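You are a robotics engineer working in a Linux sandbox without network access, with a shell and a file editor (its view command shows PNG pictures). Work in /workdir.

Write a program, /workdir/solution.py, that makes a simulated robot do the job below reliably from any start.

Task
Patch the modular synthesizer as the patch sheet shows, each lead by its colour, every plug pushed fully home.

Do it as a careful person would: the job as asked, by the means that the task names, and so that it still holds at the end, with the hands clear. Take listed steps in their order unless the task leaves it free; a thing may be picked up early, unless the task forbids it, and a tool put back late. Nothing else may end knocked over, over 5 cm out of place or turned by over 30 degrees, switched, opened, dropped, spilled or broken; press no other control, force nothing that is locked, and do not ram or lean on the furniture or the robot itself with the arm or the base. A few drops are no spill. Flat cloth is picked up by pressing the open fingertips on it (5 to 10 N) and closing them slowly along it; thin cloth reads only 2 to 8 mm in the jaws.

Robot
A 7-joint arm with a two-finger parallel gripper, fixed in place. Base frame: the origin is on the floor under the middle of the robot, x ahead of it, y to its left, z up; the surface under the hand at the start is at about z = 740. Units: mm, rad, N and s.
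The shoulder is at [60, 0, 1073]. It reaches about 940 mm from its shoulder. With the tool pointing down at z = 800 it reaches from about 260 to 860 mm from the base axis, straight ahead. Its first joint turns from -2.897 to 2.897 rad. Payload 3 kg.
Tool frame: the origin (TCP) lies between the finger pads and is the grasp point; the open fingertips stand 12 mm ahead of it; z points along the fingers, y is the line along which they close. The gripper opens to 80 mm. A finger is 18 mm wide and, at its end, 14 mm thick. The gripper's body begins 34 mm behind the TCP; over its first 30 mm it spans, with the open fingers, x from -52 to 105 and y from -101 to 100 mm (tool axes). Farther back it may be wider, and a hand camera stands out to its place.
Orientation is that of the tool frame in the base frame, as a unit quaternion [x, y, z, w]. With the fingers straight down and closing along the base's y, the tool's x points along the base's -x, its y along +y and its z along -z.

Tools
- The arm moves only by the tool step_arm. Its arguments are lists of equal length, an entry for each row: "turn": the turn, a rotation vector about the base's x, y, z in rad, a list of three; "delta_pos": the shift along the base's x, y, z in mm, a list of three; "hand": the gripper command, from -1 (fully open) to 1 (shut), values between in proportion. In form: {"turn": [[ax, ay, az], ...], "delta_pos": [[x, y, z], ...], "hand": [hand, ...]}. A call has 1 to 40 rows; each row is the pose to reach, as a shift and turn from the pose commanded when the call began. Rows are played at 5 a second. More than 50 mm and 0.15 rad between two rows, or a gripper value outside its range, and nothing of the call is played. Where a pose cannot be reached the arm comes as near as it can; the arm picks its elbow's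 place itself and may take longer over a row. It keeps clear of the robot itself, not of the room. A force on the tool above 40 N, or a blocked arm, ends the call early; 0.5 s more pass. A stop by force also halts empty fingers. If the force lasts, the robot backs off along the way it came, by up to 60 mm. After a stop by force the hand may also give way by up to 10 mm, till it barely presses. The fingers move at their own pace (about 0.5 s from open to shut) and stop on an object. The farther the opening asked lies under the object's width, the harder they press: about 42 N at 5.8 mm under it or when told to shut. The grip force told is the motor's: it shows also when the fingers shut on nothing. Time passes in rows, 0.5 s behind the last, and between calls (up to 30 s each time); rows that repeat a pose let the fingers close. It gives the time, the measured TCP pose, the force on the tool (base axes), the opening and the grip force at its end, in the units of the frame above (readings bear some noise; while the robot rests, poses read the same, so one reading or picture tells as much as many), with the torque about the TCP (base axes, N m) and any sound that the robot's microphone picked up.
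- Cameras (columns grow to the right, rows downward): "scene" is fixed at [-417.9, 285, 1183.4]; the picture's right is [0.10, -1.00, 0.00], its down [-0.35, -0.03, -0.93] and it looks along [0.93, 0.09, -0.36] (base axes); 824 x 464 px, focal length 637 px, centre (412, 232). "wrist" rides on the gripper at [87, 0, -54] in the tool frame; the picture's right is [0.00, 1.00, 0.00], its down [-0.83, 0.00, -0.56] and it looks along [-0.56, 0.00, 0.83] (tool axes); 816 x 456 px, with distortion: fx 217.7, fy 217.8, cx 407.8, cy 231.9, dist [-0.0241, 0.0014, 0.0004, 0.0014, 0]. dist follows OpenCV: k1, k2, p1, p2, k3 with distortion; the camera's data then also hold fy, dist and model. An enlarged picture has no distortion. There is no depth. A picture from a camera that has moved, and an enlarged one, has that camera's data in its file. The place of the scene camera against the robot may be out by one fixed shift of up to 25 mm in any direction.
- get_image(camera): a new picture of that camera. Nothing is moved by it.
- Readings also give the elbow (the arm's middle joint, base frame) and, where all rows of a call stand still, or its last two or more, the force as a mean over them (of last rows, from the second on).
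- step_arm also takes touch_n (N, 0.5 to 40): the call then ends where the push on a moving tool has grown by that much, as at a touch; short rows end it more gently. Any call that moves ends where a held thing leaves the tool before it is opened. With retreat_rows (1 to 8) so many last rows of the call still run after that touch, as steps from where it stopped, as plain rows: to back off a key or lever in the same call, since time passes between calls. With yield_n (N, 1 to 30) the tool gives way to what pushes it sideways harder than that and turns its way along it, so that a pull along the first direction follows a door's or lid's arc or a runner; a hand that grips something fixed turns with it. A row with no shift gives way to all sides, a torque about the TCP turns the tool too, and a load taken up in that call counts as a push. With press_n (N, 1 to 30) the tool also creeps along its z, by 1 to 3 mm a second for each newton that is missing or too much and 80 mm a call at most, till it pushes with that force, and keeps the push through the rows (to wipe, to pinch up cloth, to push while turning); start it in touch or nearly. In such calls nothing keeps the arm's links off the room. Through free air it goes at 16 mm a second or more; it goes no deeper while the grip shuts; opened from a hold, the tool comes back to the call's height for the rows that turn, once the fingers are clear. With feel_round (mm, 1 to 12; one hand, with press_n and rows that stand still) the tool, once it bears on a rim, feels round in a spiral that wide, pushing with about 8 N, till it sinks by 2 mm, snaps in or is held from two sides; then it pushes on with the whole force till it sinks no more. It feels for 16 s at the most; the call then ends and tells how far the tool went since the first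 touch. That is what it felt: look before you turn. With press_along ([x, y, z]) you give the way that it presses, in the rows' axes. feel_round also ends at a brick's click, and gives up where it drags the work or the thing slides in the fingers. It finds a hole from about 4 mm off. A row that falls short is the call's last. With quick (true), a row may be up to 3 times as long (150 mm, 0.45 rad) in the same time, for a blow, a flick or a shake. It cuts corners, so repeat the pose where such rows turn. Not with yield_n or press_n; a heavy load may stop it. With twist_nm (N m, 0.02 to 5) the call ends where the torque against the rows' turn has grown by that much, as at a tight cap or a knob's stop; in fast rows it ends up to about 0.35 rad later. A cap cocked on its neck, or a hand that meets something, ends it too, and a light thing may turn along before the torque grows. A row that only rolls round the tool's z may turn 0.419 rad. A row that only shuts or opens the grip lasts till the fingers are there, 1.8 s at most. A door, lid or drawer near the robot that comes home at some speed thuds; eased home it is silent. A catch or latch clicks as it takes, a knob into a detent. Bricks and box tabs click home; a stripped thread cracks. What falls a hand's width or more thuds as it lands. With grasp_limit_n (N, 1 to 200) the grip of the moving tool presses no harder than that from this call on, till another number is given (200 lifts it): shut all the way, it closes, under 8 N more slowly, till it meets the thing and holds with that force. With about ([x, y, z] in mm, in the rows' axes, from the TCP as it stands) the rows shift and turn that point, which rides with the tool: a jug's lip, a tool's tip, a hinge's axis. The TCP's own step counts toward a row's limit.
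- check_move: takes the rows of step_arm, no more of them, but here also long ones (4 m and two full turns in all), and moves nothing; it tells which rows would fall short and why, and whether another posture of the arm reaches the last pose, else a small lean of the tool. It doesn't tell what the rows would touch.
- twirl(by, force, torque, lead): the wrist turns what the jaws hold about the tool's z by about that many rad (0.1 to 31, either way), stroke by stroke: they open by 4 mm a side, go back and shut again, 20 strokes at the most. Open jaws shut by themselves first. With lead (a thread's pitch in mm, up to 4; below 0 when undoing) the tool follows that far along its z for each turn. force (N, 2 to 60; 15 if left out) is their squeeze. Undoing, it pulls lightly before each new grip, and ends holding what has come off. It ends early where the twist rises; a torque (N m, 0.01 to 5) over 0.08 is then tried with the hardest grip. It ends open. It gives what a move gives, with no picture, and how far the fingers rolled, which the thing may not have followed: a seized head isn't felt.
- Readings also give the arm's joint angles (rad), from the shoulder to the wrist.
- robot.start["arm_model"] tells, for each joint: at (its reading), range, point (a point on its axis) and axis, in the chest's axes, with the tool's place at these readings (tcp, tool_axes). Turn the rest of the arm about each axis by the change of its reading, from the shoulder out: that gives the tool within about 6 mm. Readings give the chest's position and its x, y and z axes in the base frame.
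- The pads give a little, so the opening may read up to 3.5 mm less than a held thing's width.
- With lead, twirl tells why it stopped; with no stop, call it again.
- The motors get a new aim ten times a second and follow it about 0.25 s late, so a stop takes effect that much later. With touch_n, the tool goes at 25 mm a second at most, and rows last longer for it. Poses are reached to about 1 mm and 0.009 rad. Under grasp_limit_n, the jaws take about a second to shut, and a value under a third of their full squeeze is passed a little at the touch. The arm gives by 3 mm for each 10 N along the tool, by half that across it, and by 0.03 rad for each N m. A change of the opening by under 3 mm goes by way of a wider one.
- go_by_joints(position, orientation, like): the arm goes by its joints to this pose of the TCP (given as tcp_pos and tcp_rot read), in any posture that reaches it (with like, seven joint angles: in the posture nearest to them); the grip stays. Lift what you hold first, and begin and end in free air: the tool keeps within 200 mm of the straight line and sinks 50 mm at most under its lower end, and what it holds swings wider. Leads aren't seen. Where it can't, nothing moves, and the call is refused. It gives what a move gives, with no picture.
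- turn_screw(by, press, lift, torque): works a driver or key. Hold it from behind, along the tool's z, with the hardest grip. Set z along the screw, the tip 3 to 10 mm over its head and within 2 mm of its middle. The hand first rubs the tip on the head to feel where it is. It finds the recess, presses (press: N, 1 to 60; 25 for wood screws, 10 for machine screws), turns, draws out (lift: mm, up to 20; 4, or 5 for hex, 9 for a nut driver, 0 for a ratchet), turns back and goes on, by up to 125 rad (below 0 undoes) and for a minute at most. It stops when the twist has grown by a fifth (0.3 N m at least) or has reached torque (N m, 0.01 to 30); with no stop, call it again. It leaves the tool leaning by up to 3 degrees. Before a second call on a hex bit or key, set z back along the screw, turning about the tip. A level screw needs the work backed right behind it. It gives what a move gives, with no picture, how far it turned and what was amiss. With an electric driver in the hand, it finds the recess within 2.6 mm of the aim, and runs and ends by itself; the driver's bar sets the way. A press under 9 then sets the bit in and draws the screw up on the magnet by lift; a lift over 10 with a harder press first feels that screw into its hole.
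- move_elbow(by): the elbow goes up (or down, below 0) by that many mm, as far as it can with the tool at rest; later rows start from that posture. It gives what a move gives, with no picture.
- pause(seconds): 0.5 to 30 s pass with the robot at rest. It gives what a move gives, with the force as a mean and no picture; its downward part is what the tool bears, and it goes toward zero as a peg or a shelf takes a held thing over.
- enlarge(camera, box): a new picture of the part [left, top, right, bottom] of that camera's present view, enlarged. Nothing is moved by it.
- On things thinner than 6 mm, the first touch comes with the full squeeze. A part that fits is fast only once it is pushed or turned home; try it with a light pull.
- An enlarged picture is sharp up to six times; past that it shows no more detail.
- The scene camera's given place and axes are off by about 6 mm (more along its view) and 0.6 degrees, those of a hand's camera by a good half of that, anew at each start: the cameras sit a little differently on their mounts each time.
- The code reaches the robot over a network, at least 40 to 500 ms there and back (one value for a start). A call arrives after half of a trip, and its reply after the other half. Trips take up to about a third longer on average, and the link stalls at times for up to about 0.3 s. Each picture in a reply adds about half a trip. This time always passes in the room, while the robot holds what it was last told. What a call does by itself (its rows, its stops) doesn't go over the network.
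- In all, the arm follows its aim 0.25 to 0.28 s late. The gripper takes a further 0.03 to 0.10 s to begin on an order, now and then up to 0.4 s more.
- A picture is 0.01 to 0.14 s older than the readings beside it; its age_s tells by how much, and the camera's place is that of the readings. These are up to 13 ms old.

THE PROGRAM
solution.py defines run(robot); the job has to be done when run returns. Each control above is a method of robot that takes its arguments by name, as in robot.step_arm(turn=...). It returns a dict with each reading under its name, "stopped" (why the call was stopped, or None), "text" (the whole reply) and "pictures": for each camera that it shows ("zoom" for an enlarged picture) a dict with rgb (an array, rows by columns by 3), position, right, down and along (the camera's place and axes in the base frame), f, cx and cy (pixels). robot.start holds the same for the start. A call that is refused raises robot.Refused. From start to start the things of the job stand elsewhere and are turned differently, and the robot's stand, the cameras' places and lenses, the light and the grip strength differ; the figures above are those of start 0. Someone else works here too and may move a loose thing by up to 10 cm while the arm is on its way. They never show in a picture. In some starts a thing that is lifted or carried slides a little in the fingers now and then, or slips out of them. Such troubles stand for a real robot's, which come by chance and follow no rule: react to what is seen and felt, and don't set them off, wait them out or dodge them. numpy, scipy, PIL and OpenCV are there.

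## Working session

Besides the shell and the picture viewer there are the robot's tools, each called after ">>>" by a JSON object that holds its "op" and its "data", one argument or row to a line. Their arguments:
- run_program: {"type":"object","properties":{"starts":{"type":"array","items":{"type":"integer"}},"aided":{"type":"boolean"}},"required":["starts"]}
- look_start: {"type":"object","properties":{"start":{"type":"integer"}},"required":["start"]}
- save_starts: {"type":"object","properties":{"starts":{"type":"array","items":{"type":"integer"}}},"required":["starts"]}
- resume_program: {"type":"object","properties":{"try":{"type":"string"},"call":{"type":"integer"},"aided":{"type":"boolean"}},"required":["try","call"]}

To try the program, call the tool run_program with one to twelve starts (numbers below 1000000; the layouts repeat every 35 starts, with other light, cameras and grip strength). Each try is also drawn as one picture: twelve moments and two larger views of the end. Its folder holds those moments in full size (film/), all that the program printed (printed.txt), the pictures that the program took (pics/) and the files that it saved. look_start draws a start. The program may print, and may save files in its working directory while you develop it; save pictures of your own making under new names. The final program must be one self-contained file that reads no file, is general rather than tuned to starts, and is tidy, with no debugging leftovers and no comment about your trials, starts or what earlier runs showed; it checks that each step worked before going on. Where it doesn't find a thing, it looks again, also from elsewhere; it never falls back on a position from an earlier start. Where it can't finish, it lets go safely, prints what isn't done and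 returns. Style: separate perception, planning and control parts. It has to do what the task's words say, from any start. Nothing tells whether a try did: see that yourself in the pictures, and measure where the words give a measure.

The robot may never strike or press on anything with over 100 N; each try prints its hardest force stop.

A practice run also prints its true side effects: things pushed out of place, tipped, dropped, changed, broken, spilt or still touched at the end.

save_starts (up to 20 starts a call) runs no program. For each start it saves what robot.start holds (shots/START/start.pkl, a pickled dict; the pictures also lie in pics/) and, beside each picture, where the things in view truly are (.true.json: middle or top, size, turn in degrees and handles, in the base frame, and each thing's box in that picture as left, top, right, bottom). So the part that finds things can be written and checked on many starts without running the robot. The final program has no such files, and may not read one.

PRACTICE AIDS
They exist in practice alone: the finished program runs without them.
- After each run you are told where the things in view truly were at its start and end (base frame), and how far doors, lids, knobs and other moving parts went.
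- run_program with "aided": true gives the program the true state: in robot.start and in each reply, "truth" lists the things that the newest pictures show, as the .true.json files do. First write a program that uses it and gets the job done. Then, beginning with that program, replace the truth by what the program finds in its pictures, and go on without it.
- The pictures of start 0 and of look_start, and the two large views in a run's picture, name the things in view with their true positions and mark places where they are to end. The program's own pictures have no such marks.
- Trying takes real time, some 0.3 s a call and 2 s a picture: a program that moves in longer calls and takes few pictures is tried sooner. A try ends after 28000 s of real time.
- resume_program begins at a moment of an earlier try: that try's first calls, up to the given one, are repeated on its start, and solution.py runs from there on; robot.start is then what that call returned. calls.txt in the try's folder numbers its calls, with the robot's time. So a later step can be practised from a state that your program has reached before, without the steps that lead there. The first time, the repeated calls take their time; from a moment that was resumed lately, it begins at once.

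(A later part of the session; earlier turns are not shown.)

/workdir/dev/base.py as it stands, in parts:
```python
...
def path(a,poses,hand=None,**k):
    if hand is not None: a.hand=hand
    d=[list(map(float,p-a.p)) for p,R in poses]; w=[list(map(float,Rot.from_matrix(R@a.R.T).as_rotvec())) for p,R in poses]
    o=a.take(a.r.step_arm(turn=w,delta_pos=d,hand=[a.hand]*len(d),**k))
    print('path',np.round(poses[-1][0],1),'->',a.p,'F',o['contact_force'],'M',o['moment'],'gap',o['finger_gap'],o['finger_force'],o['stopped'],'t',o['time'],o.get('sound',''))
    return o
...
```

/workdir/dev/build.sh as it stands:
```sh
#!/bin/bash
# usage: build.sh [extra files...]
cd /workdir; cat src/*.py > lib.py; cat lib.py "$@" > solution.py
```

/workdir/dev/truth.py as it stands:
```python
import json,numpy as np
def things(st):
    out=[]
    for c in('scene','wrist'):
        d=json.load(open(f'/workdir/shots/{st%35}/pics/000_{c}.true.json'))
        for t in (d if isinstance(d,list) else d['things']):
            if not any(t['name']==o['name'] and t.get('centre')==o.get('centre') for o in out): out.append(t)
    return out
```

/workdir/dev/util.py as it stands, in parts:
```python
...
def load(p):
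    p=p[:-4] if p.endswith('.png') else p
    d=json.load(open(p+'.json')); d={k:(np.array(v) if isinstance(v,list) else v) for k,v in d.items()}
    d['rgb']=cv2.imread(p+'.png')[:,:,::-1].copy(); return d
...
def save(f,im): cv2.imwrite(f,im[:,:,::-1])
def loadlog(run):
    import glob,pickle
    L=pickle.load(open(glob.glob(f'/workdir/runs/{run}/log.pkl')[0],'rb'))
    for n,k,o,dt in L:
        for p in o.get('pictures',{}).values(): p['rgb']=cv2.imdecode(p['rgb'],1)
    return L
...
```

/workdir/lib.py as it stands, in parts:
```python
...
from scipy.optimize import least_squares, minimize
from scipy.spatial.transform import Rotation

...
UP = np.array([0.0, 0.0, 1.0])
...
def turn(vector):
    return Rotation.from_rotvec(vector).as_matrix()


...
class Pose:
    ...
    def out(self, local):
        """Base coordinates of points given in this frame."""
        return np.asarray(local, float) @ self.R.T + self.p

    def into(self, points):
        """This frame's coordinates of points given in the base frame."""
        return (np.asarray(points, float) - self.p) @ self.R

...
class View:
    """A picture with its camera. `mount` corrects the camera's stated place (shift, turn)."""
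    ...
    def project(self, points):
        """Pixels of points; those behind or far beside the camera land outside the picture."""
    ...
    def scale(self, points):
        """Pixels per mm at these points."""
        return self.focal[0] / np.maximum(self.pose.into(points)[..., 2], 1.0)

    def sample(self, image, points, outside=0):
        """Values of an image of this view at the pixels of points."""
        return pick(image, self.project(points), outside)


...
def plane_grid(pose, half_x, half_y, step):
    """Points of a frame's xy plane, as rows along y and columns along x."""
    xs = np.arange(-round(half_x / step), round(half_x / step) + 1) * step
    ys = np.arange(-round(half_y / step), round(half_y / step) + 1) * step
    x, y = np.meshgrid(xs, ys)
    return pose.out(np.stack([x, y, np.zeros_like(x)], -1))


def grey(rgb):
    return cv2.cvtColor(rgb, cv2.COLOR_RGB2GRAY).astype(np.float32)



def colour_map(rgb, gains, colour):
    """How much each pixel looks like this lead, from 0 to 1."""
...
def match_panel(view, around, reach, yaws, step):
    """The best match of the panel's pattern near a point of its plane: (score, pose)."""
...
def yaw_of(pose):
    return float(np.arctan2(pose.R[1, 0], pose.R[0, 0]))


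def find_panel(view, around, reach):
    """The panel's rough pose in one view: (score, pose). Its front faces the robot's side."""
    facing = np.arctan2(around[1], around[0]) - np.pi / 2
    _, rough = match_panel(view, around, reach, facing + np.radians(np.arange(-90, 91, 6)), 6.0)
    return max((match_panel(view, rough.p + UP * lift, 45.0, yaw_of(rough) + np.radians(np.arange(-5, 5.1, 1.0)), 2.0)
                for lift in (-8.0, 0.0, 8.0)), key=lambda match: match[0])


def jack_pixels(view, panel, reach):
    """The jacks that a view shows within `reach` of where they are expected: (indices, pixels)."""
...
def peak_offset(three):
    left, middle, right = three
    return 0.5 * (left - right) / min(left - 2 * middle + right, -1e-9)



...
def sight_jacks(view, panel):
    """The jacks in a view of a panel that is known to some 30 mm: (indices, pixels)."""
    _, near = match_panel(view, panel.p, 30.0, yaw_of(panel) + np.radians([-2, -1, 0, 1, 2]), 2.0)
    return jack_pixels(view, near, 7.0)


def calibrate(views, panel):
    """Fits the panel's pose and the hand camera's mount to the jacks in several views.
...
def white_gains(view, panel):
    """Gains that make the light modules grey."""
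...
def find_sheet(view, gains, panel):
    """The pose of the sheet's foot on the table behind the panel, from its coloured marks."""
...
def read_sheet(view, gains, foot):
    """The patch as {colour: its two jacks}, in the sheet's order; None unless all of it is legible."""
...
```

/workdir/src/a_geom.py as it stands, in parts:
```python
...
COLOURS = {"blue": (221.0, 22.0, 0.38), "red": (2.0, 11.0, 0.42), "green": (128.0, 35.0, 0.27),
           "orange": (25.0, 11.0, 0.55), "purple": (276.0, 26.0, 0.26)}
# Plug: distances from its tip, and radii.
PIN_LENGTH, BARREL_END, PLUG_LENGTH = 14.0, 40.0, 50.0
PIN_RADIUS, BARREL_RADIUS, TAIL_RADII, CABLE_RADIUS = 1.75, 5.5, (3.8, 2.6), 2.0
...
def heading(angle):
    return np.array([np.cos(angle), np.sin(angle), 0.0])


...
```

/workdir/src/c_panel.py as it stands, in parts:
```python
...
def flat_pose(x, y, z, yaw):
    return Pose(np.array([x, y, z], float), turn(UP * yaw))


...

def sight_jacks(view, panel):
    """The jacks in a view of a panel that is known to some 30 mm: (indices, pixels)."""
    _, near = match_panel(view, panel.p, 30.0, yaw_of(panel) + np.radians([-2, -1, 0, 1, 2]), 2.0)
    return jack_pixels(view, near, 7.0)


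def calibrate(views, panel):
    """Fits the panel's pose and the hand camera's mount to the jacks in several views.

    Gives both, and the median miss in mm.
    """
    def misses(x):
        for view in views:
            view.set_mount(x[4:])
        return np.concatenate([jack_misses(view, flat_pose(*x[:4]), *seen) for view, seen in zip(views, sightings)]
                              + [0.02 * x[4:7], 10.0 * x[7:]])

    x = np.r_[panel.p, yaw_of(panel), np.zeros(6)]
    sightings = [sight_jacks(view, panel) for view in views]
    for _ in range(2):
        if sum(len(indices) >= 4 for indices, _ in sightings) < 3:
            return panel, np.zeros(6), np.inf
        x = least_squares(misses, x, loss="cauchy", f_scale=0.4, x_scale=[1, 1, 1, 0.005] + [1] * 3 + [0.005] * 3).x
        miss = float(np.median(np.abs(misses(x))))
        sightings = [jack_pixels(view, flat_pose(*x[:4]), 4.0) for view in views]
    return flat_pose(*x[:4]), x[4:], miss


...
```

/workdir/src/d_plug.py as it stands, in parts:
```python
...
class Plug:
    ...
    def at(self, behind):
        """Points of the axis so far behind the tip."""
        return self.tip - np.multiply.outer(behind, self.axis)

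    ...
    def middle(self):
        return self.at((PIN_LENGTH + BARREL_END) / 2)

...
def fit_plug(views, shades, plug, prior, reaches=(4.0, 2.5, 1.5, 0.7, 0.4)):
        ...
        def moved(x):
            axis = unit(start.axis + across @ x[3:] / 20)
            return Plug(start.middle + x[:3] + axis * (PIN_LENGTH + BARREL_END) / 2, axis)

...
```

```bash
cd /workdir && cat > src/e_room.py <<'EOF'


# ======================================================================================
# Perception: what else stands around
# ======================================================================================


def surface_points(reference, others):
    """Points of the surfaces in a picture, matched in pictures from a few centimetres beside it."""
    lens = np.array([[reference.focal[0], 0, reference.centre[0]], [0, reference.focal[1], reference.centre[1]], [0, 0, 1]])
    size = tuple(int(n) for n in reference.size)

    def detail(view):
        shades = np.log(grey(cv2.undistort(view.rgb, lens, view.dist)) + 20)
        return cv2.GaussianBlur(shades, (0, 0), 0.8) - cv2.GaussianBlur(shades, (0, 0), 3.0)

    def mean(image):
        return cv2.blur(image, (9, 9))

    own = detail(reference)
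    energy = mean(own * own) + 1e-5
    nearness = np.linspace(0.0, 1 / 170, 80)
    scores = np.ones((len(nearness),) + own.shape, np.float32) * 2
    for other in others:
        theirs = detail(other)
        R, shift = other.pose.R.T @ reference.pose.R, other.pose.into(reference.pose.p)
        for layer, near in zip(scores, nearness):
            warp = lens @ (R + near * np.outer(shift, UP)) @ np.linalg.inv(lens)
            moved = cv2.warpPerspective(theirs, warp, size, flags=cv2.INTER_LINEAR | cv2.WARP_INVERSE_MAP)
            np.minimum(layer, mean(own * moved) / np.sqrt(energy * (mean(moved * moved) + 1e-5)), out=layer)
    best = scores.argmax(0)
    rows, cols = np.nonzero((scores.max(0) > 0.75) & (best > 8) & (best < len(nearness) - 1))
    best, curves = best[rows, cols], scores[:, rows, cols]
    three = [np.take_along_axis(curves, best[None] + k, 0)[0] for k in (-1, 0, 1)]
    rivals = np.where(np.abs(np.arange(len(nearness))[:, None] - best) > 4, curves, -1).max(0)
    depth = 1 / ((best + peak_offset(three)) * nearness[1])
    rays = np.column_stack([cols, rows, np.ones_like(cols)]) @ np.linalg.inv(lens).T
    return reference.pose.out(rays * depth[:, None])[three[1] - rivals > 0.2]


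def obstacle_columns(points, table):
    """Points that fill the space under clusters of surface points, from the table up."""
    cell = 6.0
    points = points[(points[:, 2] > table + 22) & (points[:, 2] < table + 260)]
    if len(points):
        crowd = cKDTree(points).query_ball_point(points, 12.0, return_length=True)
        points = points[crowd >= 25]
    columns = [np.full((1, 3), 1e5)]
    cells, members = np.unique(np.round(points[:, :2] / cell), axis=0, return_inverse=True)
    for index, place in enumerate(cells):
        heights = points[members.ravel() == index, 2]
        if len(heights) >= 4:
            top = np.percentile(heights, 75)
            levels = np.arange(top if top < table + 130 else table + 450, table, -cell)
            columns.append(np.column_stack([np.tile(place * cell, (len(levels), 1)), levels]))
    return np.vstack(columns)
EOF
python3 - <<'EOF'
s=open('/workdir/src/a_geom.py').read()
s=s.replace("from scipy.spatial.transform","from scipy.spatial import cKDTree\nfrom scipy.spatial.transform")
open('/workdir/src/a_geom.py','w').write(s)
s=open('/workdir/src/c_panel.py').read()
s=s.replace("/ min(left - 2 * middle + right, -1e-9)","/ np.minimum(left - 2 * middle + right, -1e-9)")
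open('/workdir/src/c_panel.py','w').write(s)
EOF
dev/build.sh; cat > dev/sv.py <<'EOF'
import sys; sys.path.insert(0,'/workdir/dev'); sys.path.insert(0,'/workdir')
from util import loadlog,save,draw_plug
from lib import *
import time,pickle,os
np.set_printoptions(precision=2,suppress=True,linewidth=160)
STARTS=(8,10,11,19,20,30,33,27)
def survey(st):
    L=loadlog(f'011_start{st}'); s=L[0][2]
    P=[p for n,k,o,dt in L[1:] for c,p in o.get('pictures',{}).items()]
    f=f'/workdir/dev/calb{st}.pkl'
    zs=[View(P[i]) for i in(0,1,3,7)]
    if not os.path.exists(f):
        t=time.time(); sc,R=find_panel(View(s['pictures']['wrist']),np.r_[s['tcp_pos'][:2],792],500); R.p[2]=792
        zs=[View(P[i]) for i in(1,3,7)]
        panel,m,miss=calibrate(zs,R); print(st,panel.p,np.degrees(yaw_of(panel)),m,miss,[len(jack_pixels(z,panel,3)[0]) for z in zs],'%.1fs'%(time.time()-t))
        g=white_gains(zs[0],panel); F=find_sheet(View(P[0],m),g,panel); print('   ',read_sheet(View(P[0],m),g,F))
        pickle.dump((panel.p,panel.R,m,F.p,F.R),open(f,'wb'))
    p,R,m,fp,fR=pickle.load(open(f,'rb')); panel=Pose(p,R)
    V=[View(p,m) for p in P]
    return dict(panel=panel,foot=Pose(fp,fR),mount=m,V=V,wide=[V[i] for i in(2,4,5,6,8,9,10)],gains=white_gains(V[1],panel))
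EOF
cat > dev/t_room.py <<'EOF'
from sv import *
import matplotlib
EOF
cat > dev/t_room.py <<'EOF'
from sv import *
from truth import things
ims=[]
for st in STARTS:
    S=survey(st); P=S['panel']; V=S['V']; t=time.time()
    pts=np.vstack([surface_points(V[4],V[5:7]),surface_points(V[8],V[9:11])]); t1=time.time(); col=obstacle_columns(pts,P.p[2]-52); print(st,len(pts),len(col),round(t1-t,1),round(time.time()-t1,1))
    T=Pose(P.out([0,0,-52]),P.R); g=plane_grid(T,660,330,2.)[::-1]; im=(V[2].sample(V[2].rgb,g)*.7).astype(np.uint8).copy()
    q=T.into(col); q=q[np.argsort(q[:,2])]
    for x,y,z in q:
        c=cv2.applyColorMap(np.array([[min(255,z*2)]],np.uint8),cv2.COLORMAP_JET)[0,0][::-1]
        if abs(x)<2000: cv2.circle(im,(int(330+x/2),int(165-y/2)),1,c.tolist(),-1)
    for t in things(st):
        if t['name'] in('label feeder','address label'):
            y=np.radians(t['yaw']); h=np.array(t['size'])/2; c=[T.into(np.array(t['centre'])+turn(UP*y)@(h*[a,b,0])) for a,b in((1,1),(1,-1),(-1,-1),(-1,1))]
            cv2.polylines(im,[np.array([(int(330+x/2),int(165-y/2)) for x,y,z in c])],True,(255,255,255),1)
    cv2.putText(im,str(st),(5,20),0,.7,(255,255,0),2); ims.append(im)
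ims.append(im*0)
save('v/x.png',np.vstack([np.hstack(ims[i:i+3]) for i in range(0,9,3)]))
EOF
python3 dev/t_room.py
```

```text
Still running in the background as job /tmp/bash_jobs.1000/53366bdb0348 (pid 2549).
```

View /workdir/v/x.png

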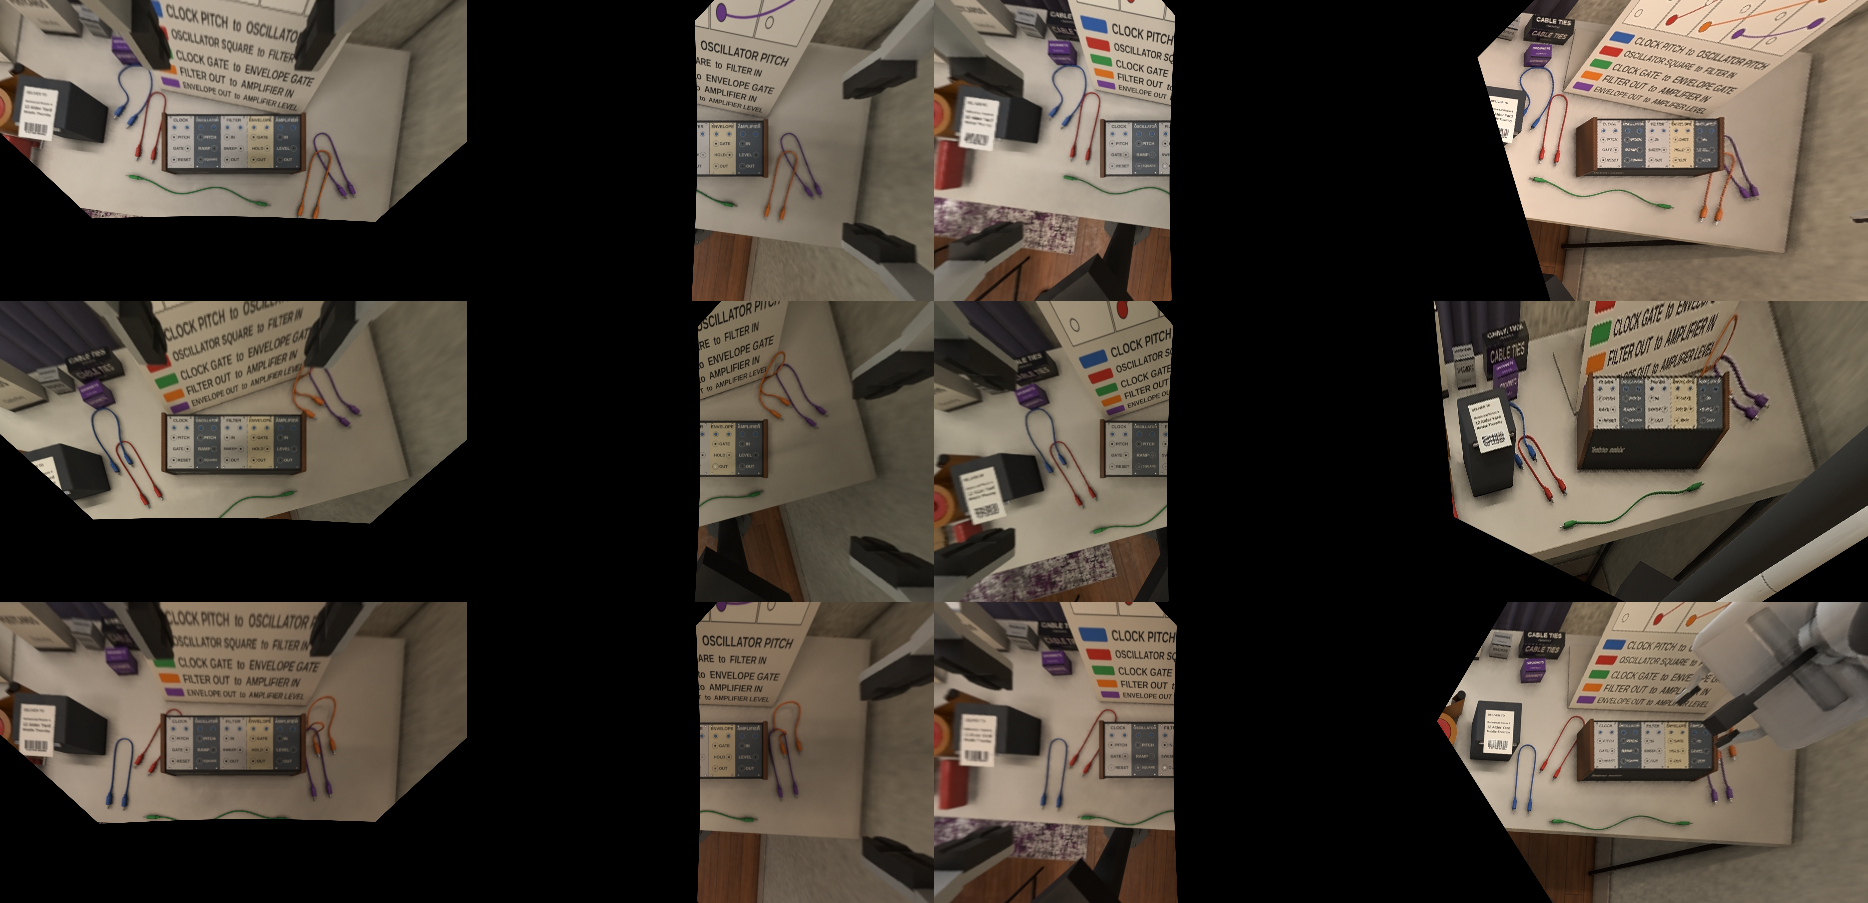

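```bash
cd /workdir; cat /tmp/bash_jobs.1000/53366bdb0348/std*; ps aux --sort=-%mem | head -4; free -m; ls dev/calb*; kill -- -$(cat /tmp/bash_jobs.1000/53366bdb0348/pid)
```

```text
USER       PID %CPU %MEM    VSZ   RSS TTY      STAT START   TIME COMMAND
root         1  0.3  0.3  65840 13532 ?        S<Ll 05:26   0:10 /process_api --firecracker-init --addr 0.0.0.0:2024 --max-ws-buffer-size 32768 --block-local-connections --log-vsock-port 5002 --control-vsock-port 5001 --listen-vsock-port 2024 --tcp-readiness-only --auth-required
               total        used        free      shared  buff/cache   available
Mem:            3984         436        3593          13         158        3548
Swap:              0           0           0
dev/calb10.pkl
dev/calb11.pkl
dev/calb19.pkl
dev/calb8.pkl
```

```bash
cd /workdir; cat > dev/t_p.py <<'EOF'
from sv import *
S=survey(8); V=S['V']; t=time.time(); p=surface_points(V[4],V[5:7]); print(len(p),time.time()-t,flush=True)
print(np.percentile(p,[1,25,50,75,99],axis=0)); t=time.time(); c=obstacle_columns(p,740); print(len(c),time.time()-t)
EOF
timeout 200 python3 -u dev/t_p.py
```

```text
138101 1.064213752746582
[[ -236.64 -1179.87   -18.68]
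 [  442.93  -606.25   721.51]
 [  634.73  -121.66   771.54]
 [  814.47   153.97   849.54]
 [ 1189.68   247.13   994.74]]
52694 0.6749613285064697
```

```bash
cd /workdir; python3 - <<'EOF'
s=open('dev/t_room.py').read()
a=s.index("    for x,y,z in q:"); b=s.index("    for t in things")
s=s[:a]+"""    lut=cv2.applyColorMap(np.arange(256,dtype=np.uint8)[None],cv2.COLORMAP_JET)[0][:,::-1]
    q=q[(abs(q[:,0])<650)&(abs(q[:,1])<325)]
    for dx in(0,1):
      for dy in(0,1): im[(165-q[:,1]/2).astype(int)+dy,(330+q[:,0]/2).astype(int)+dx]=lut[np.clip(q[:,2]*2,0,255).astype(int)]
"""+s[b:]
open('dev/t_room.py','w').write(s)
EOF
timeout 300 python3 -u dev/t_room.py
```

```text
8 241919 88349 1.6 1.3
10 267442 86758 1.4 1.5
11 228089 78276 1.4 1.2
19 268879 80403 1.5 1.4
20 [529.45 340.59 792.34] -45.89330293973385 [-1.85  2.55 -0.26  0.   -0.01  0.  ] 0.026352180295597445 [15, 6, 5] 0.4s
    {'blue': (0, 3), 'red': (5, 6), 'green': (1, 9), 'orange': (8, 12), 'purple': (11, 13)}
20 263453 82581 1.6 1.3
30 [508.25 218.08 791.99] -41.3928625626155 [ 0.24  0.63  4.35 -0.    0.    0.  ] 0.0273175439723871 [15, 4, 5] 0.4s
    {'blue': (0, 3), 'red': (5, 6), 'green': (1, 9), 'orange': (8, 12), 'purple': (11, 13)}
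30 246258 87912 1.5 1.3
33 [642.02 288.25 792.  ] -41.2428116629431 [0. 0. 0. 0. 0. 0.] inf [0, 0, 0] 0.3s
    None
33 251089 94975 1.4 1.5
27 [ 290.54 -427.04  793.16] -141.10315090883992 [-1.41 -0.4   3.84 -0.    0.   -0.  ] 0.02780579265301886 [15, 4, 5] 0.4s
    {'blue': (0, 3), 'red': (5, 6), 'green': (1, 9), 'orange': (8, 12), 'purple': (11, 13)}
27 265303 93922 1.4 1.3
```

View /workdir/v/x.png

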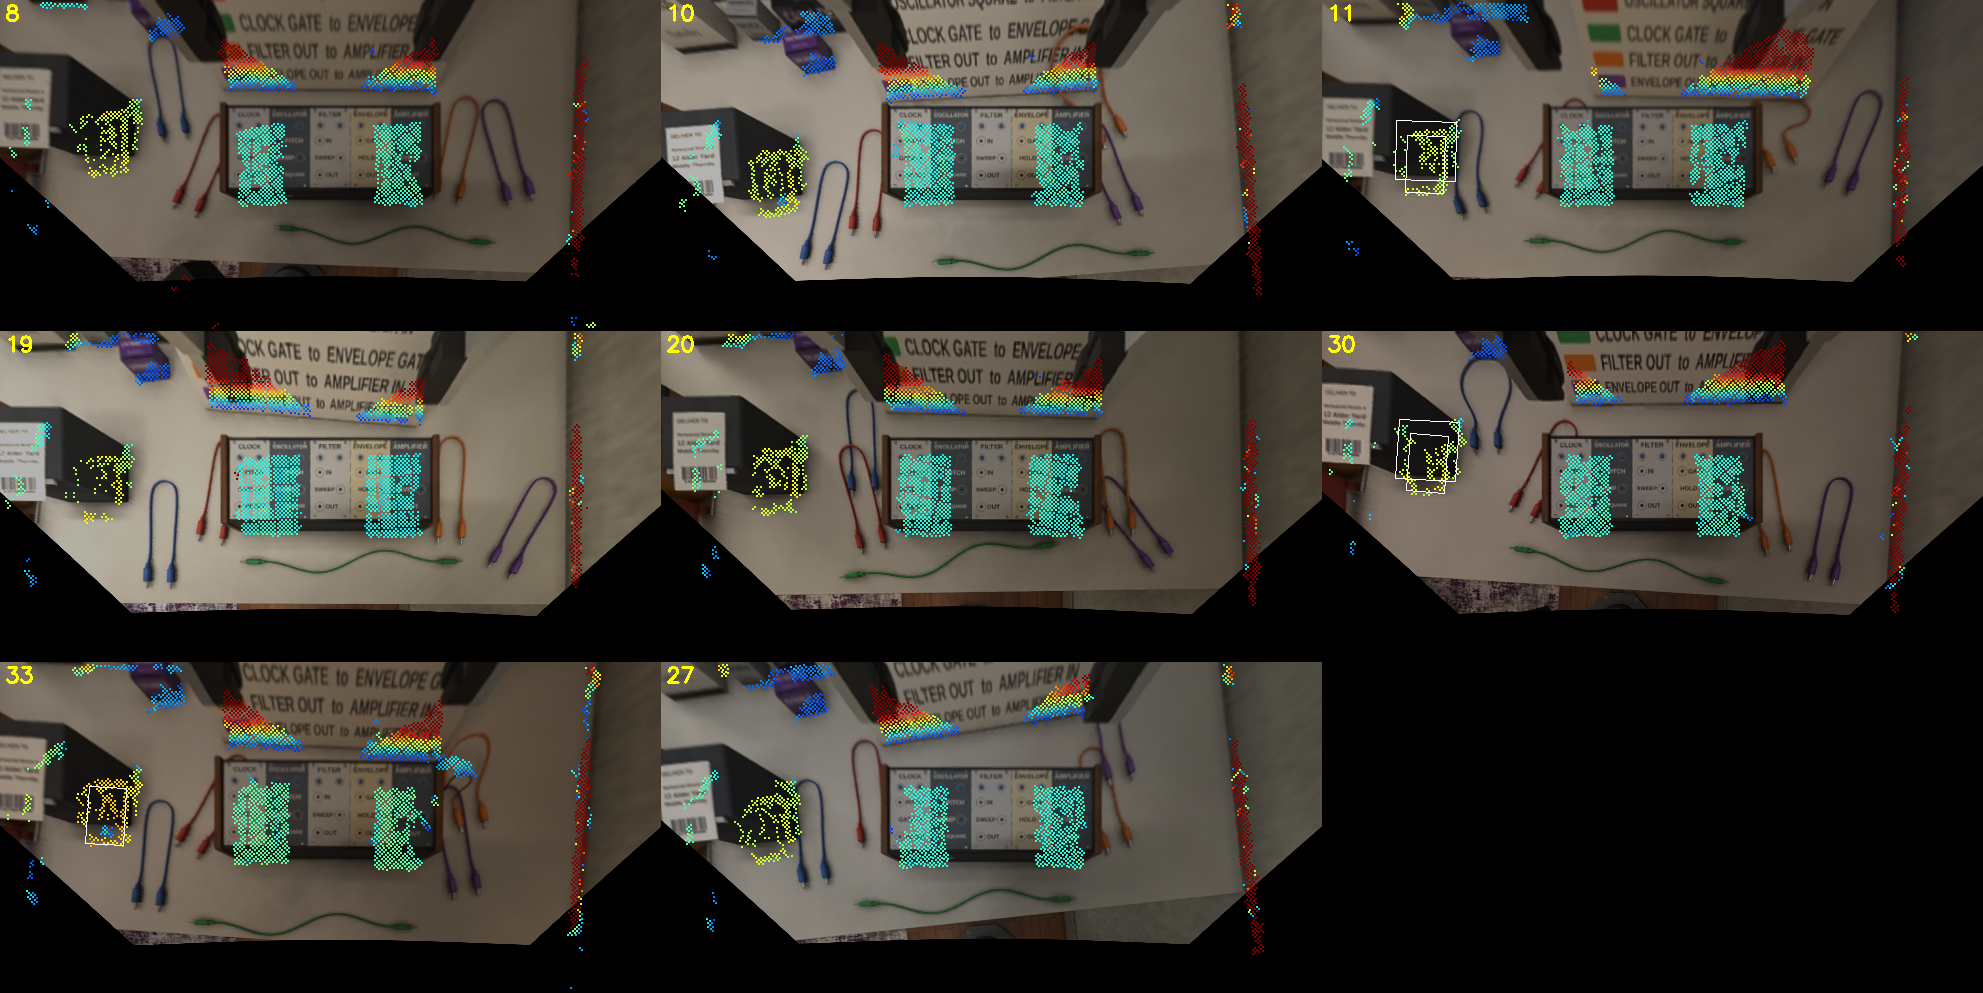

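```bash
cd /workdir; cat > dev/t_p.py <<'EOF'
from sv import *
for st in STARTS:
    L=loadlog(f'011_start{st}'); s=L[0][2]; P=[View(p) for n,k,o,dt in L[1:] for c,p in o.get('pictures',{}).items()]
    sc,R=find_panel(View(s['pictures']['wrist']),np.r_[s['tcp_pos'][:2],792],500); R.p[2]=792
    out=[]
    for z,w in((1,2),(3,4),(7,8)):
        sc,near=match_panel(P[w],R.p,30.,yaw_of(R)+np.radians([-2,-1,0,1,2]),2.)
        out.append((len(sight_jacks(P[z],R)[0]),round(sc,2),len(jack_pixels(P[z],near,7)[0]),len(jack_pixels(P[w],near,7)[0]),len(jack_pixels(P[z],R,13)[0])))
    print(st,out)
EOF
timeout 200 python3 -u dev/t_p.py
```

```text
8 [(15, 0.93, 15, 15, 15), (4, 0.58, 6, 6, 6), (4, 0.63, 4, 5, 4)]
10 [(15, 0.9, 15, 15, 15), (4, 0.58, 6, 6, 6), (6, 0.63, 6, 6, 6)]
11 [(15, 0.92, 15, 15, 15), (5, 0.59, 6, 6, 6), (6, 0.61, 6, 6, 6)]
19 [(15, 0.84, 15, 15, 15), (4, 0.57, 6, 6, 6), (5, 0.62, 5, 5, 5)]
20 [(15, 0.92, 15, 15, 15), (6, 0.59, 6, 6, 6), (5, 0.62, 5, 5, 5)]
30 [(15, 0.93, 15, 15, 15), (4, 0.57, 4, 4, 4), (5, 0.62, 5, 5, 5)]
33 [(12, 0.91, 12, 12, 15), (4, 0.56, 4, 4, 4), (3, 0.63, 3, 5, 5)]
27 [(15, 0.93, 15, 15, 15), (4, 0.58, 4, 6, 4), (4, 0.64, 5, 6, 5)]
```

```bash
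cd /workdir; python3 - <<'EOF'
s=open('src/c_panel.py').read()
a=s.index("def sight_jacks"); b=s.index("def calibrate")
s=s[:a]+s[b:]
s=s.replace("[sight_jacks(view, panel) for view in views]","[jack_pixels(view, panel, 13.0) for view in views]").replace("sum(len(indices) >= 4 for","sum(len(indices) >= 3 for")
open('src/c_panel.py','w').write(s)
s=open('src/d_plug.py').read()
s+='''

def plug_likeness(view, shade, middles, ways):
    """How well plugs with these middles and axes would explain a colour map: up to 1."""
    side = np.cross(ways, view.pose.p - middles)
    side /= np.linalg.norm(side, axis=-1, keepdims=True) + 1e-9

    def coloured(along, across):
        places = np.array(list(itertools.product(along, across)), float)
        points = middles[:, None] + places[:, :1] * ways[:, None] + places[:, 1:] * side[:, None]
        return view.sample(shade, points).mean(1)

    barrel, tail = coloured((-11, -5, 5, 11), (-3.5, 0, 3.5)), coloured((-17, -21, -26), (0,))
    beside = 0.7 * coloured((-9, 0, 9), (-8, 8)) + 0.3 * coloured((-22,), (-6.5, 6.5))
    return barrel * (0.65 + 0.35 * tail) - 0.8 * beside - 0.6 * coloured((19, 24), (0,))


def best_two(values):
    """The second best of what several views say, so that two agree and the rest may be blind."""
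    return np.sort(values, axis=0)[-min(2, len(values))]


def spot_plugs(views, shades, table, around, reach):
    """Rough poses of loose plugs within `reach` of a point, the likeliest first."""
    seeds, fullness = [], []
    for height in (5.5, 12.0, 20.0, 29.0, 38.0, 48.0, 57.5, 66.0):
        grid = plane_grid(flat_pose(around[0], around[1], table + height, 0.0), reach, reach, 2.0)
        plans = [view.sample(shade, grid) for view, shade in zip(views, shades)]
        full = best_two([cv2.GaussianBlur(plan, (0, 0), 1.5) - 0.6 * cv2.GaussianBlur(plan, (0, 0), 6.0) for plan in plans])
        seeds.append(grid[full > 0.38])
        fullness.append(full[full > 0.38])
    seeds = np.vstack(seeds)[np.argsort(-np.concatenate(fullness))[:900]]
    ways = np.array([heading(yaw) * np.cos(dip) - UP * np.sin(dip)
                     for dip in np.radians([-25, 0, 25, 50, 72]) for yaw in np.radians(np.arange(0, 360, 15))])
    middles, ways = np.repeat(seeds, len(ways), axis=0), np.tile(ways, (len(seeds), 1))
    lowest = middles[:, 2] + np.minimum(27 * ways[:, 2], -20 * ways[:, 2]) - table
    middles, ways, lowest = middles[lowest > -2], ways[lowest > -2], lowest[lowest > -2]
    if not len(middles):
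        return []
    scores = best_two([plug_likeness(view, shade, middles, ways) for view, shade in zip(views, shades)])
    scores -= 0.06 * np.abs(ways[:, 2]) + 0.05 * (middles[:, 2] > table + 6)
    plugs = []
    while scores.max() > 0.45 and len(plugs) < 5:
        best = scores.argmax()
        plugs.append(Plug(middles[best] + ways[best] * PLUG_MIDDLE, ways[best], float(scores[best])))
        for view in views:
            apart = np.linalg.norm(view.project(middles) - view.project(middles[best]), axis=1)
            scores[apart < 9 * view.scale(middles[best])] = 0
        scores[np.linalg.norm(middles - middles[best], axis=1) < 11] = 0
    return plugs
'''
s=s.replace("self.at((PIN_LENGTH + BARREL_END) / 2)","self.at(PLUG_MIDDLE)").replace("axis * (PIN_LENGTH + BARREL_END) / 2","axis * PLUG_MIDDLE")
open('src/d_plug.py','w').write(s)
s=open('src/a_geom.py').read()
s=s.replace("PIN_LENGTH, BARREL_END, PLUG_LENGTH = 14.0, 40.0, 50.0","PIN_LENGTH, PLUG_MIDDLE, BARREL_END, PLUG_LENGTH = 14.0, 27.0, 40.0, 50.0")
open('src/a_geom.py','w').write(s)
EOF
dev/build.sh; rm dev/calb*; cat > dev/t_spot.py <<'EOF'
from sv import *
from truth import things
for st in STARTS:
    S=survey(st); P=S['panel']; W=[S['V'][i] for i in(2,4,5,8,9)]; T=things(st)
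    for c in COLOURS:
        t=time.time(); sh=[colour_map(v.rgb,S['gains'],c) for v in W]; pl=spot_plugs(W,sh,P.p[2]-52,P.p,520)
        out=[]
        for p in pl:
            m=[(np.linalg.norm(p.at(25)-x['centre']),x) for x in T if x['name']==c+' patch plug']; d,x=min(m,key=lambda a:a[0])
            da=(np.degrees(np.arctan2(p.axis[1],p.axis[0]))-x['yaw']-90+90)%180-90
            out.append('%.2f '%p.support+('ok(%.0f,%.0f,%.0f)'%(d,da,np.degrees(np.arcsin(p.axis[2]))) if d<12 else str(P.into(p.middle).round())))
        print(st,c,out,'%.1fs'%(time.time()-t))
EOF
timeout 500 python3 -u dev/t_spot.py
```

```text
8 [513.1  156.58 791.77] -42.84396009017897 [-4.88 -0.64  6.7   0.    0.    0.  ] 0.02776602829843741 [15, 6, 5] 0.4s
    {'blue': (0, 3), 'red': (5, 6), 'green': (1, 9), 'orange': (8, 12), 'purple': (11, 13)}
8 blue ['0.56 ok(10,18,25)'] 1.8s
8 red ['0.81 ok(8,-25,-25)', '0.46 [-184.  236.    5.]'] 1.6s
8 green ['0.98 ok(1,5,0)', '0.76 ok(2,5,0)', '0.66 [ -74. -126.  -40.]', '0.63 [-166.  182.   14.]', '0.47 [ -91. -120.  -32.]'] 1.7s
8 orange ['0.74 ok(10,-20,25)', '0.73 [-155.  156.    5.]'] 1.8s
8 purple ['0.80 [-161.  150.  -23.]', '0.72 [-155.  159.  -32.]', '0.62 ok(9,28,-25)'] 1.5s
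10 [563.84 366.32 793.17] -49.43834565333041 [1.77 1.75 1.88 0.01 0.   0.  ] 0.02927040110566083 [15, 6, 6] 0.4s
    {'blue': (0, 3), 'red': (5, 6), 'green': (1, 9), 'orange': (8, 12), 'purple': (11, 13)}
10 blue ['0.62 ok(2,1,0)'] 1.5s
10 red ['0.92 ok(2,-6,0)', '0.49 [-180.  196.   14.]'] 1.6s
10 green ['1.00 ok(2,5,0)', '0.86 ok(2,5,0)', '0.65 [-193.  160.   14.]', '0.58 [ -76. -193.  -46.]', '0.50 ok(12,5,0)'] 1.7s
10 orange ['0.72 ok(11,-24,25)', '0.71 [-180.  143.   -4.]'] 1.6s
10 purple ['0.84 ok(2,-3,0)', '0.75 [-179.  129.  -23.]', '0.69 [-158.  138.  -32.]', '0.56 [-173.  145.  -40.]'] 1.4s
11 [434.44 357.7  791.96] -43.44108191200902 [-1.79  1.73 -0.2   0.01 -0.    0.  ] 0.028112950015317703 [15, 6, 6] 0.4s
    {'blue': (0, 3), 'red': (5, 6), 'green': (1, 9), 'orange': (8, 12), 'purple': (11, 13)}
11 blue ['0.55 [-111.  292.   -4.]', '0.50 [-107.  282.   14.]', '0.49 [-73. 289.  -4.]', '0.46 [-324.  -70.  -40.]'] 1.7s
11 red ['0.79 ok(1,-1,0)', '0.57 [-71. 285. -46.]', '0.54 [-104.  246.  -14.]'] 1.7s
11 green ['0.92 ok(2,2,0)', '0.80 ok(3,2,0)', '0.64 [-65. 170.  14.]', '0.64 [-84. 171.  14.]', '0.54 [ 138. -145.  -32.]'] 1.7s
11 orange ['0.74 [229.   5. -46.]', '0.72 [-61. 146.   6.]', '0.70 [-85. 154.  -4.]', '0.59 [-54. 153.  -4.]', '0.56 [-599.   77.   -4.]'] 1.6s
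11 purple ['0.79 [-67. 146. -32.]', '0.78 [-83. 139. -23.]', '0.77 [-55. 146. -32.]', '0.63 [339. -23. -40.]', '0.59 [-95. 147. -32.]'] 1.5s
19 [461.48 444.2  792.25] -44.74264113056975 [-0.01  1.01 -6.34  0.    0.   -0.  ] 0.02786743301309302 [15, 6, 5] 0.4s
    {'blue': (0, 3), 'red': (5, 6), 'green': (1, 9), 'orange': (8, 12), 'purple': (11, 13)}
19 blue ['0.58 ok(7,-43,-25)'] 1.6s
19 red ['0.90 ok(1,-5,0)', '0.51 [-211.  239.   14.]'] 1.7s
19 green ['0.95 ok(2,3,0)', '0.94 ok(2,3,0)', '0.64 [-217.  202.   14.]', '0.58 [-136. -129.  -40.]'] 1.6s
19 orange ['0.84 ok(2,2,0)', '0.72 [-193.  183.   -4.]'] 1.6s
19 purple ['0.73 [-209.  171.  -23.]', '0.69 [ 315. -119.  -40.]'] 1.3s
20 [529.45 340.59 792.34] -45.89336874322485 [-1.85  2.55 -0.26  0.   -0.01  0.  ] 0.026228304398209216 [15, 6, 5] 0.3s
    {'blue': (0, 3), 'red': (5, 6), 'green': (1, 9), 'orange': (8, 12), 'purple': (11, 13)}
20 blue ['0.80 ok(2,-3,0)'] 1.5s
20 red ['0.87 [-202.  -85.  -32.]', '0.47 [-166.  245.   14.]'] 1.6s
20 green ['0.80 ok(3,-5,0)', '0.79 ok(2,10,0)', '0.66 [  94. -102.  -46.]', '0.60 [-181.  198.   14.]', '0.48 [110. -93. -32.]'] 1.6s
20 orange ['0.86 ok(7,22,-25)', '0.75 [-581.   96.   -4.]', '0.58 [-151.  189.  -14.]'] 1.5s
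20 purple ['0.76 ok(2,-3,0)', '0.74 [-157.  166.  -23.]', '0.73 [-175.  167.  -23.]', '0.65 [-145.  166.  -23.]'] 1.3s
30 [508.25 218.08 791.99] -41.392803917314914 [ 0.25  0.63  4.35 -0.    0.    0.  ] 0.0274819810628612 [15, 4, 5] 0.3s
    {'blue': (0, 3), 'red': (5, 6), 'green': (1, 9), 'orange': (8, 12), 'purple': (11, 13)}
30 blue ['0.66 [-296.   99.  -40.]', '0.52 [-151.  432.  -40.]'] 1.6s
30 red ['0.89 ok(8,-22,-25)', '0.51 [-114.  265.   14.]'] 1.5s
30 green ['0.86 ok(1,9,0)', '0.82 ok(1,8,0)', '0.77 [ 113. -167.  -46.]', '0.60 [-132.  214.   14.]', '0.59 [-109.  211.   14.]'] 1.5s
30 orange ['0.92 ok(2,0,0)', '0.66 [-132.  195.   -4.]', '0.66 [-108.  195.   -4.]', '0.66 [-567.  135.    6.]', '0.48 [-103.  208.  -14.]'] 1.6s
30 purple ['0.83 ok(9,39,-25)', '0.70 [-106.  181.  -23.]', '0.65 [-129.  180.  -23.]', '0.63 [-307.  281.  -46.]'] 1.5s
33 [637.18 293.76 790.88] -41.64068668783261 [ 4.63 -4.39  7.4   0.01  0.   -0.  ] 0.03537984259867437 [15, 4, 3] 0.3s
    {'blue': (0, 3), 'red': (5, 6), 'green': (1, 9), 'orange': (8, 12), 'purple': (11, 13)}
33 blue ['0.57 [-314. -140.  -40.]', '0.51 [-187.  289.   14.]'] 1.5s
33 red ['0.91 ok(2,-3,0)'] 1.5s
33 green ['0.94 ok(2,1,0)', '0.76 ok(1,1,0)', '0.59 [ 130. -200.  -46.]', '0.59 [-152.  183.   14.]', '0.49 ok(11,1,0)'] 1.6s
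33 orange ['0.83 ok(7,25,-25)', '0.73 [-150.  166.   -4.]'] 1.5s
33 purple ['0.89 ok(2,1,0)', '0.77 [-172.  160.  -32.]', '0.74 [-153.  161.  -32.]', '0.57 [-142.  157.  -32.]'] 1.4s
27 [ 290.54 -427.04  793.16] -141.10334368798186 [-1.41 -0.4   3.84 -0.    0.   -0.  ] 0.027698382478256643 [15, 4, 5] 0.3s
    {'blue': (0, 3), 'red': (5, 6), 'green': (1, 9), 'orange': (8, 12), 'purple': (11, 13)}
27 blue ['0.54 ok(11,-49,-25)'] 1.6s
27 red ['0.77 ok(2,0,0)'] 1.6s
27 green ['0.86 ok(2,8,0)', '0.79 ok(2,8,0)', '0.71 [ 128. -144.  -47.]', '0.63 [-199.  196.   14.]', '0.49 ok(12,8,0)'] 1.6s
27 orange ['0.73 ok(2,3,0)', '0.72 [-168.  184.   -4.]'] 1.6s
27 purple ['0.82 ok(12,-23,25)', '0.72 [-189.  173.  -32.]', '0.64 [-163.  177.  -32.]'] 1.6s
```

```bash
cd /workdir; cat > dev/t_cm.py <<'EOF'
from sv import *
rows=[]
for st in (8,11,33,27):
    S=survey(st); P=S['panel']; row=[]
    for i,u in((8,-290),(4,290)):
        V=S['V'][i]; c=V.project(P.out([u,0,-50])).astype(int); x0,y0=c[0]-125,max(c[1]-55,0)
        m=np.zeros(V.rgb.shape); 
        for col,rgb in dict(blue=(60,120,255),red=(255,0,0),green=(0,255,0),orange=(255,180,0),purple=(220,0,255)).items(): m+=colour_map(V.rgb,S['gains'],col)[...,None]*rgb
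        for im in (V.rgb,np.clip(m,0,255).astype(np.uint8)): row.append(cv2.resize(im[y0:y0+120,x0:x0+250],None,fx=2,fy=2,interpolation=cv2.INTER_NEAREST))
    rows.append(np.hstack(row))
save('v/x.png',np.vstack(rows))
EOF
timeout 500 python3 -u dev/t_cm.py
```

```text
(no output)
```

View /workdir/v/x.png

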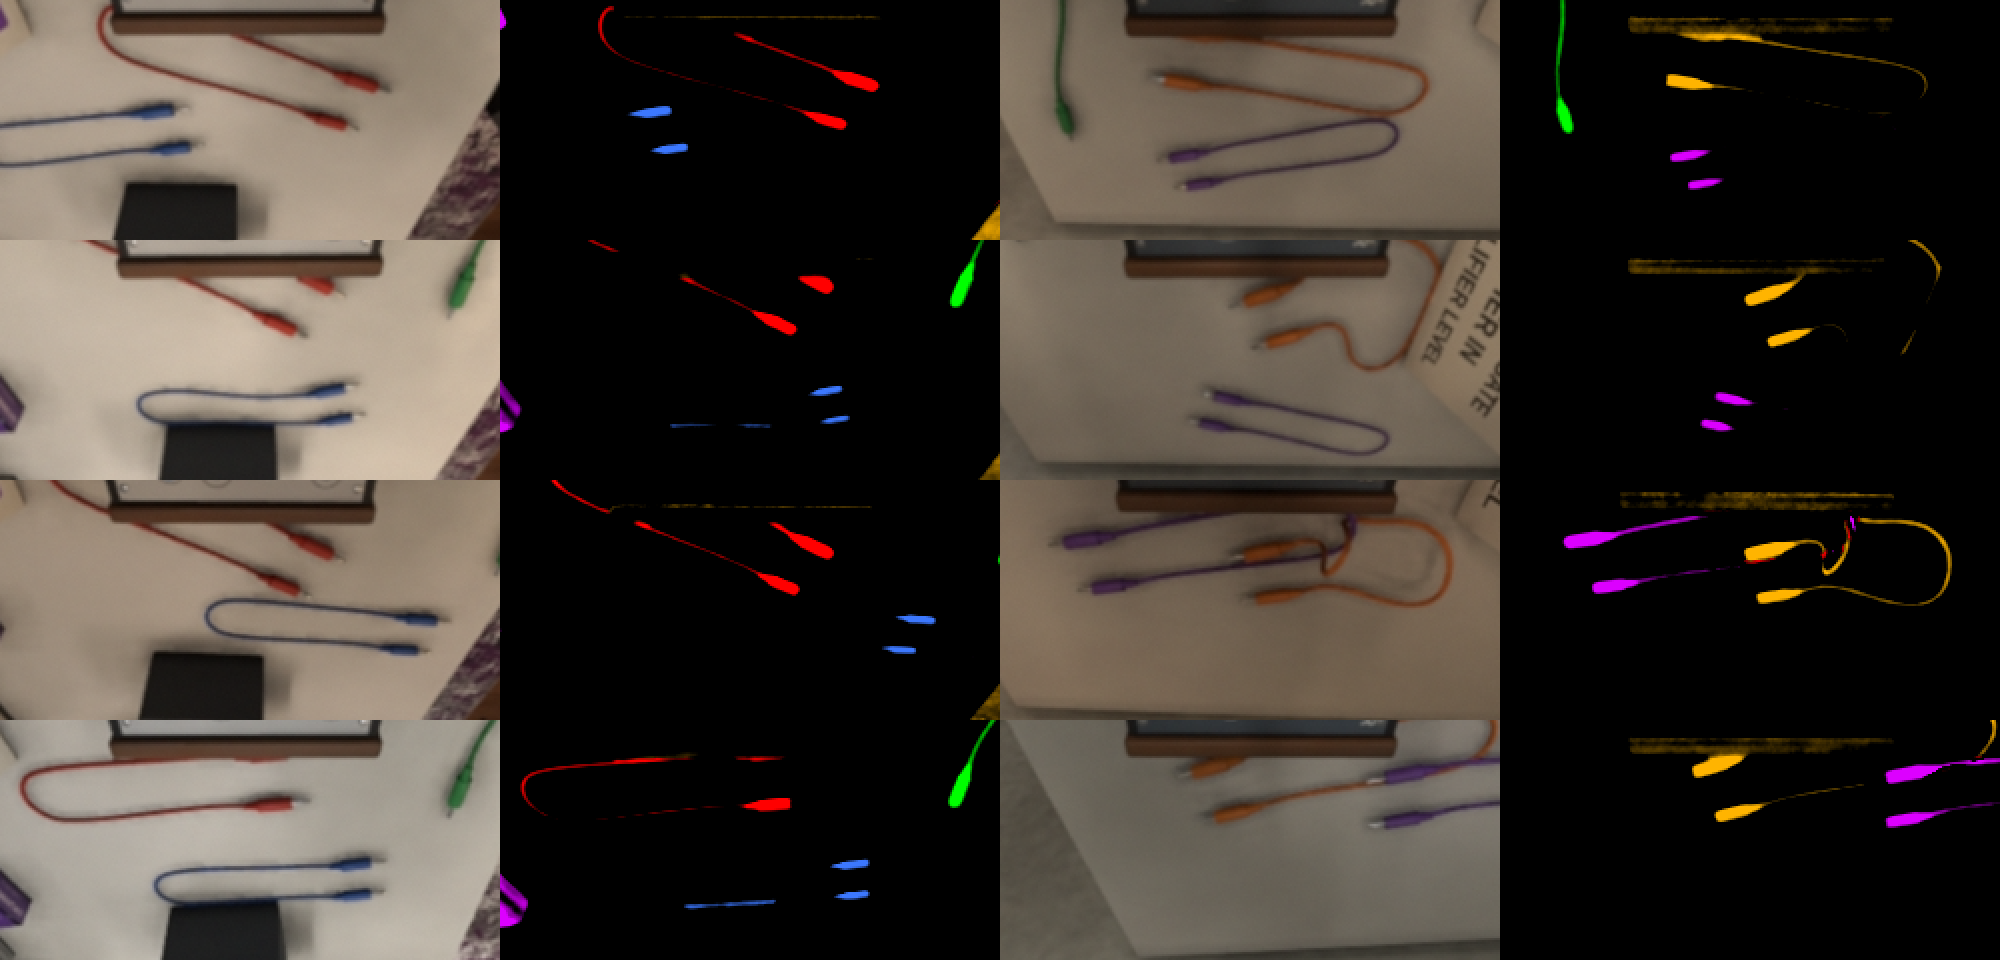

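```bash
cd /workdir; cat > dev/t_p.py <<'EOF'
from sv import *
s=pickle.load(open('shots/0/start.pkl','rb')); m=s['arm_model']
print({k:v for k,v in m.items() if k!='joints'} if isinstance(m,dict) else type(m))
for j in m['joints']: print(j)
S=survey(19); P=S['panel']; ims=[]
for z in (0,4):
  for i in (1,3,7):
    V=S['V'][i]; c=[(130,0),(130,0),(-130,0)][(1,3,7).index(i)]
    g=plane_grid(Pose(P.out([c[0],0,z]),P.R),60,85,.25)[::-1]; im=V.sample(V.rgb,g).copy()
    for y in range(-80,81,10): cv2.line(im,(0,340-4*y),(12,340-4*y),(255,255,0)); cv2.putText(im,str(y),(14,344-4*y),0,.4,(255,255,0))
    for x in range(-50,51,10): cv2.line(im,(240+4*x,0),(240+4*x,12),(255,255,0)); cv2.putText(im,str(x+c[0]),(228+4*x,24),0,.35,(255,255,0))
    ims.append(im)
save('v/x.png',np.hstack([ims[0],ims[1],ims[3],ims[4]]))
EOF
timeout 200 python3 -u dev/t_p.py
```

```text
{'at': [0.41888, -0.04067, 0.03351, 2.30715, 0.00175, 0.87511, 0.45152], 'range': [[-2.86234, 2.86234], [-1.72788, 1.72788], [-2.86234, 2.86234], [0.10472, 3.03687], [-2.86234, 2.86234], [-0.57596, 3.12414], [-3.64774, 2.07694]], 'point': [[60.0, 0.0, 0.0], [60.0, 0.0, 0.0], [48.2, -5.2, 315.7], [122.4, 30.8, 319.1], [435.2, 182.6, 136.3], [435.2, 182.6, 136.3], [514.4, 220.9, 29.3]], 'axis': [[0.0, 0.0, 1.0], [-0.4068, 0.9135, 0.0], [-0.0372, -0.0166, 0.9992], [-0.4372, 0.8994, -0.0014], [0.6908, 0.3348, -0.6409], [-0.4361, 0.8999, 0.0], [0.0001, 0.0, -1.0]], 'slides': [False, False, False, False, False, False, False], 'tcp': [514.4, 220.9, -70.7], 'tool_axes': [[-1.0, 0.0002, -0.0001], [0.0002, 1.0, 0.0], [0.0001, 0.0, -1.0]]}Traceback (most recent call last):
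  File "/workdir/dev/t_p.py", line 4, in <module>
    for j in m['joints']: print(j)
             ~^^^^^^^^^^
KeyError: 'joints'
```

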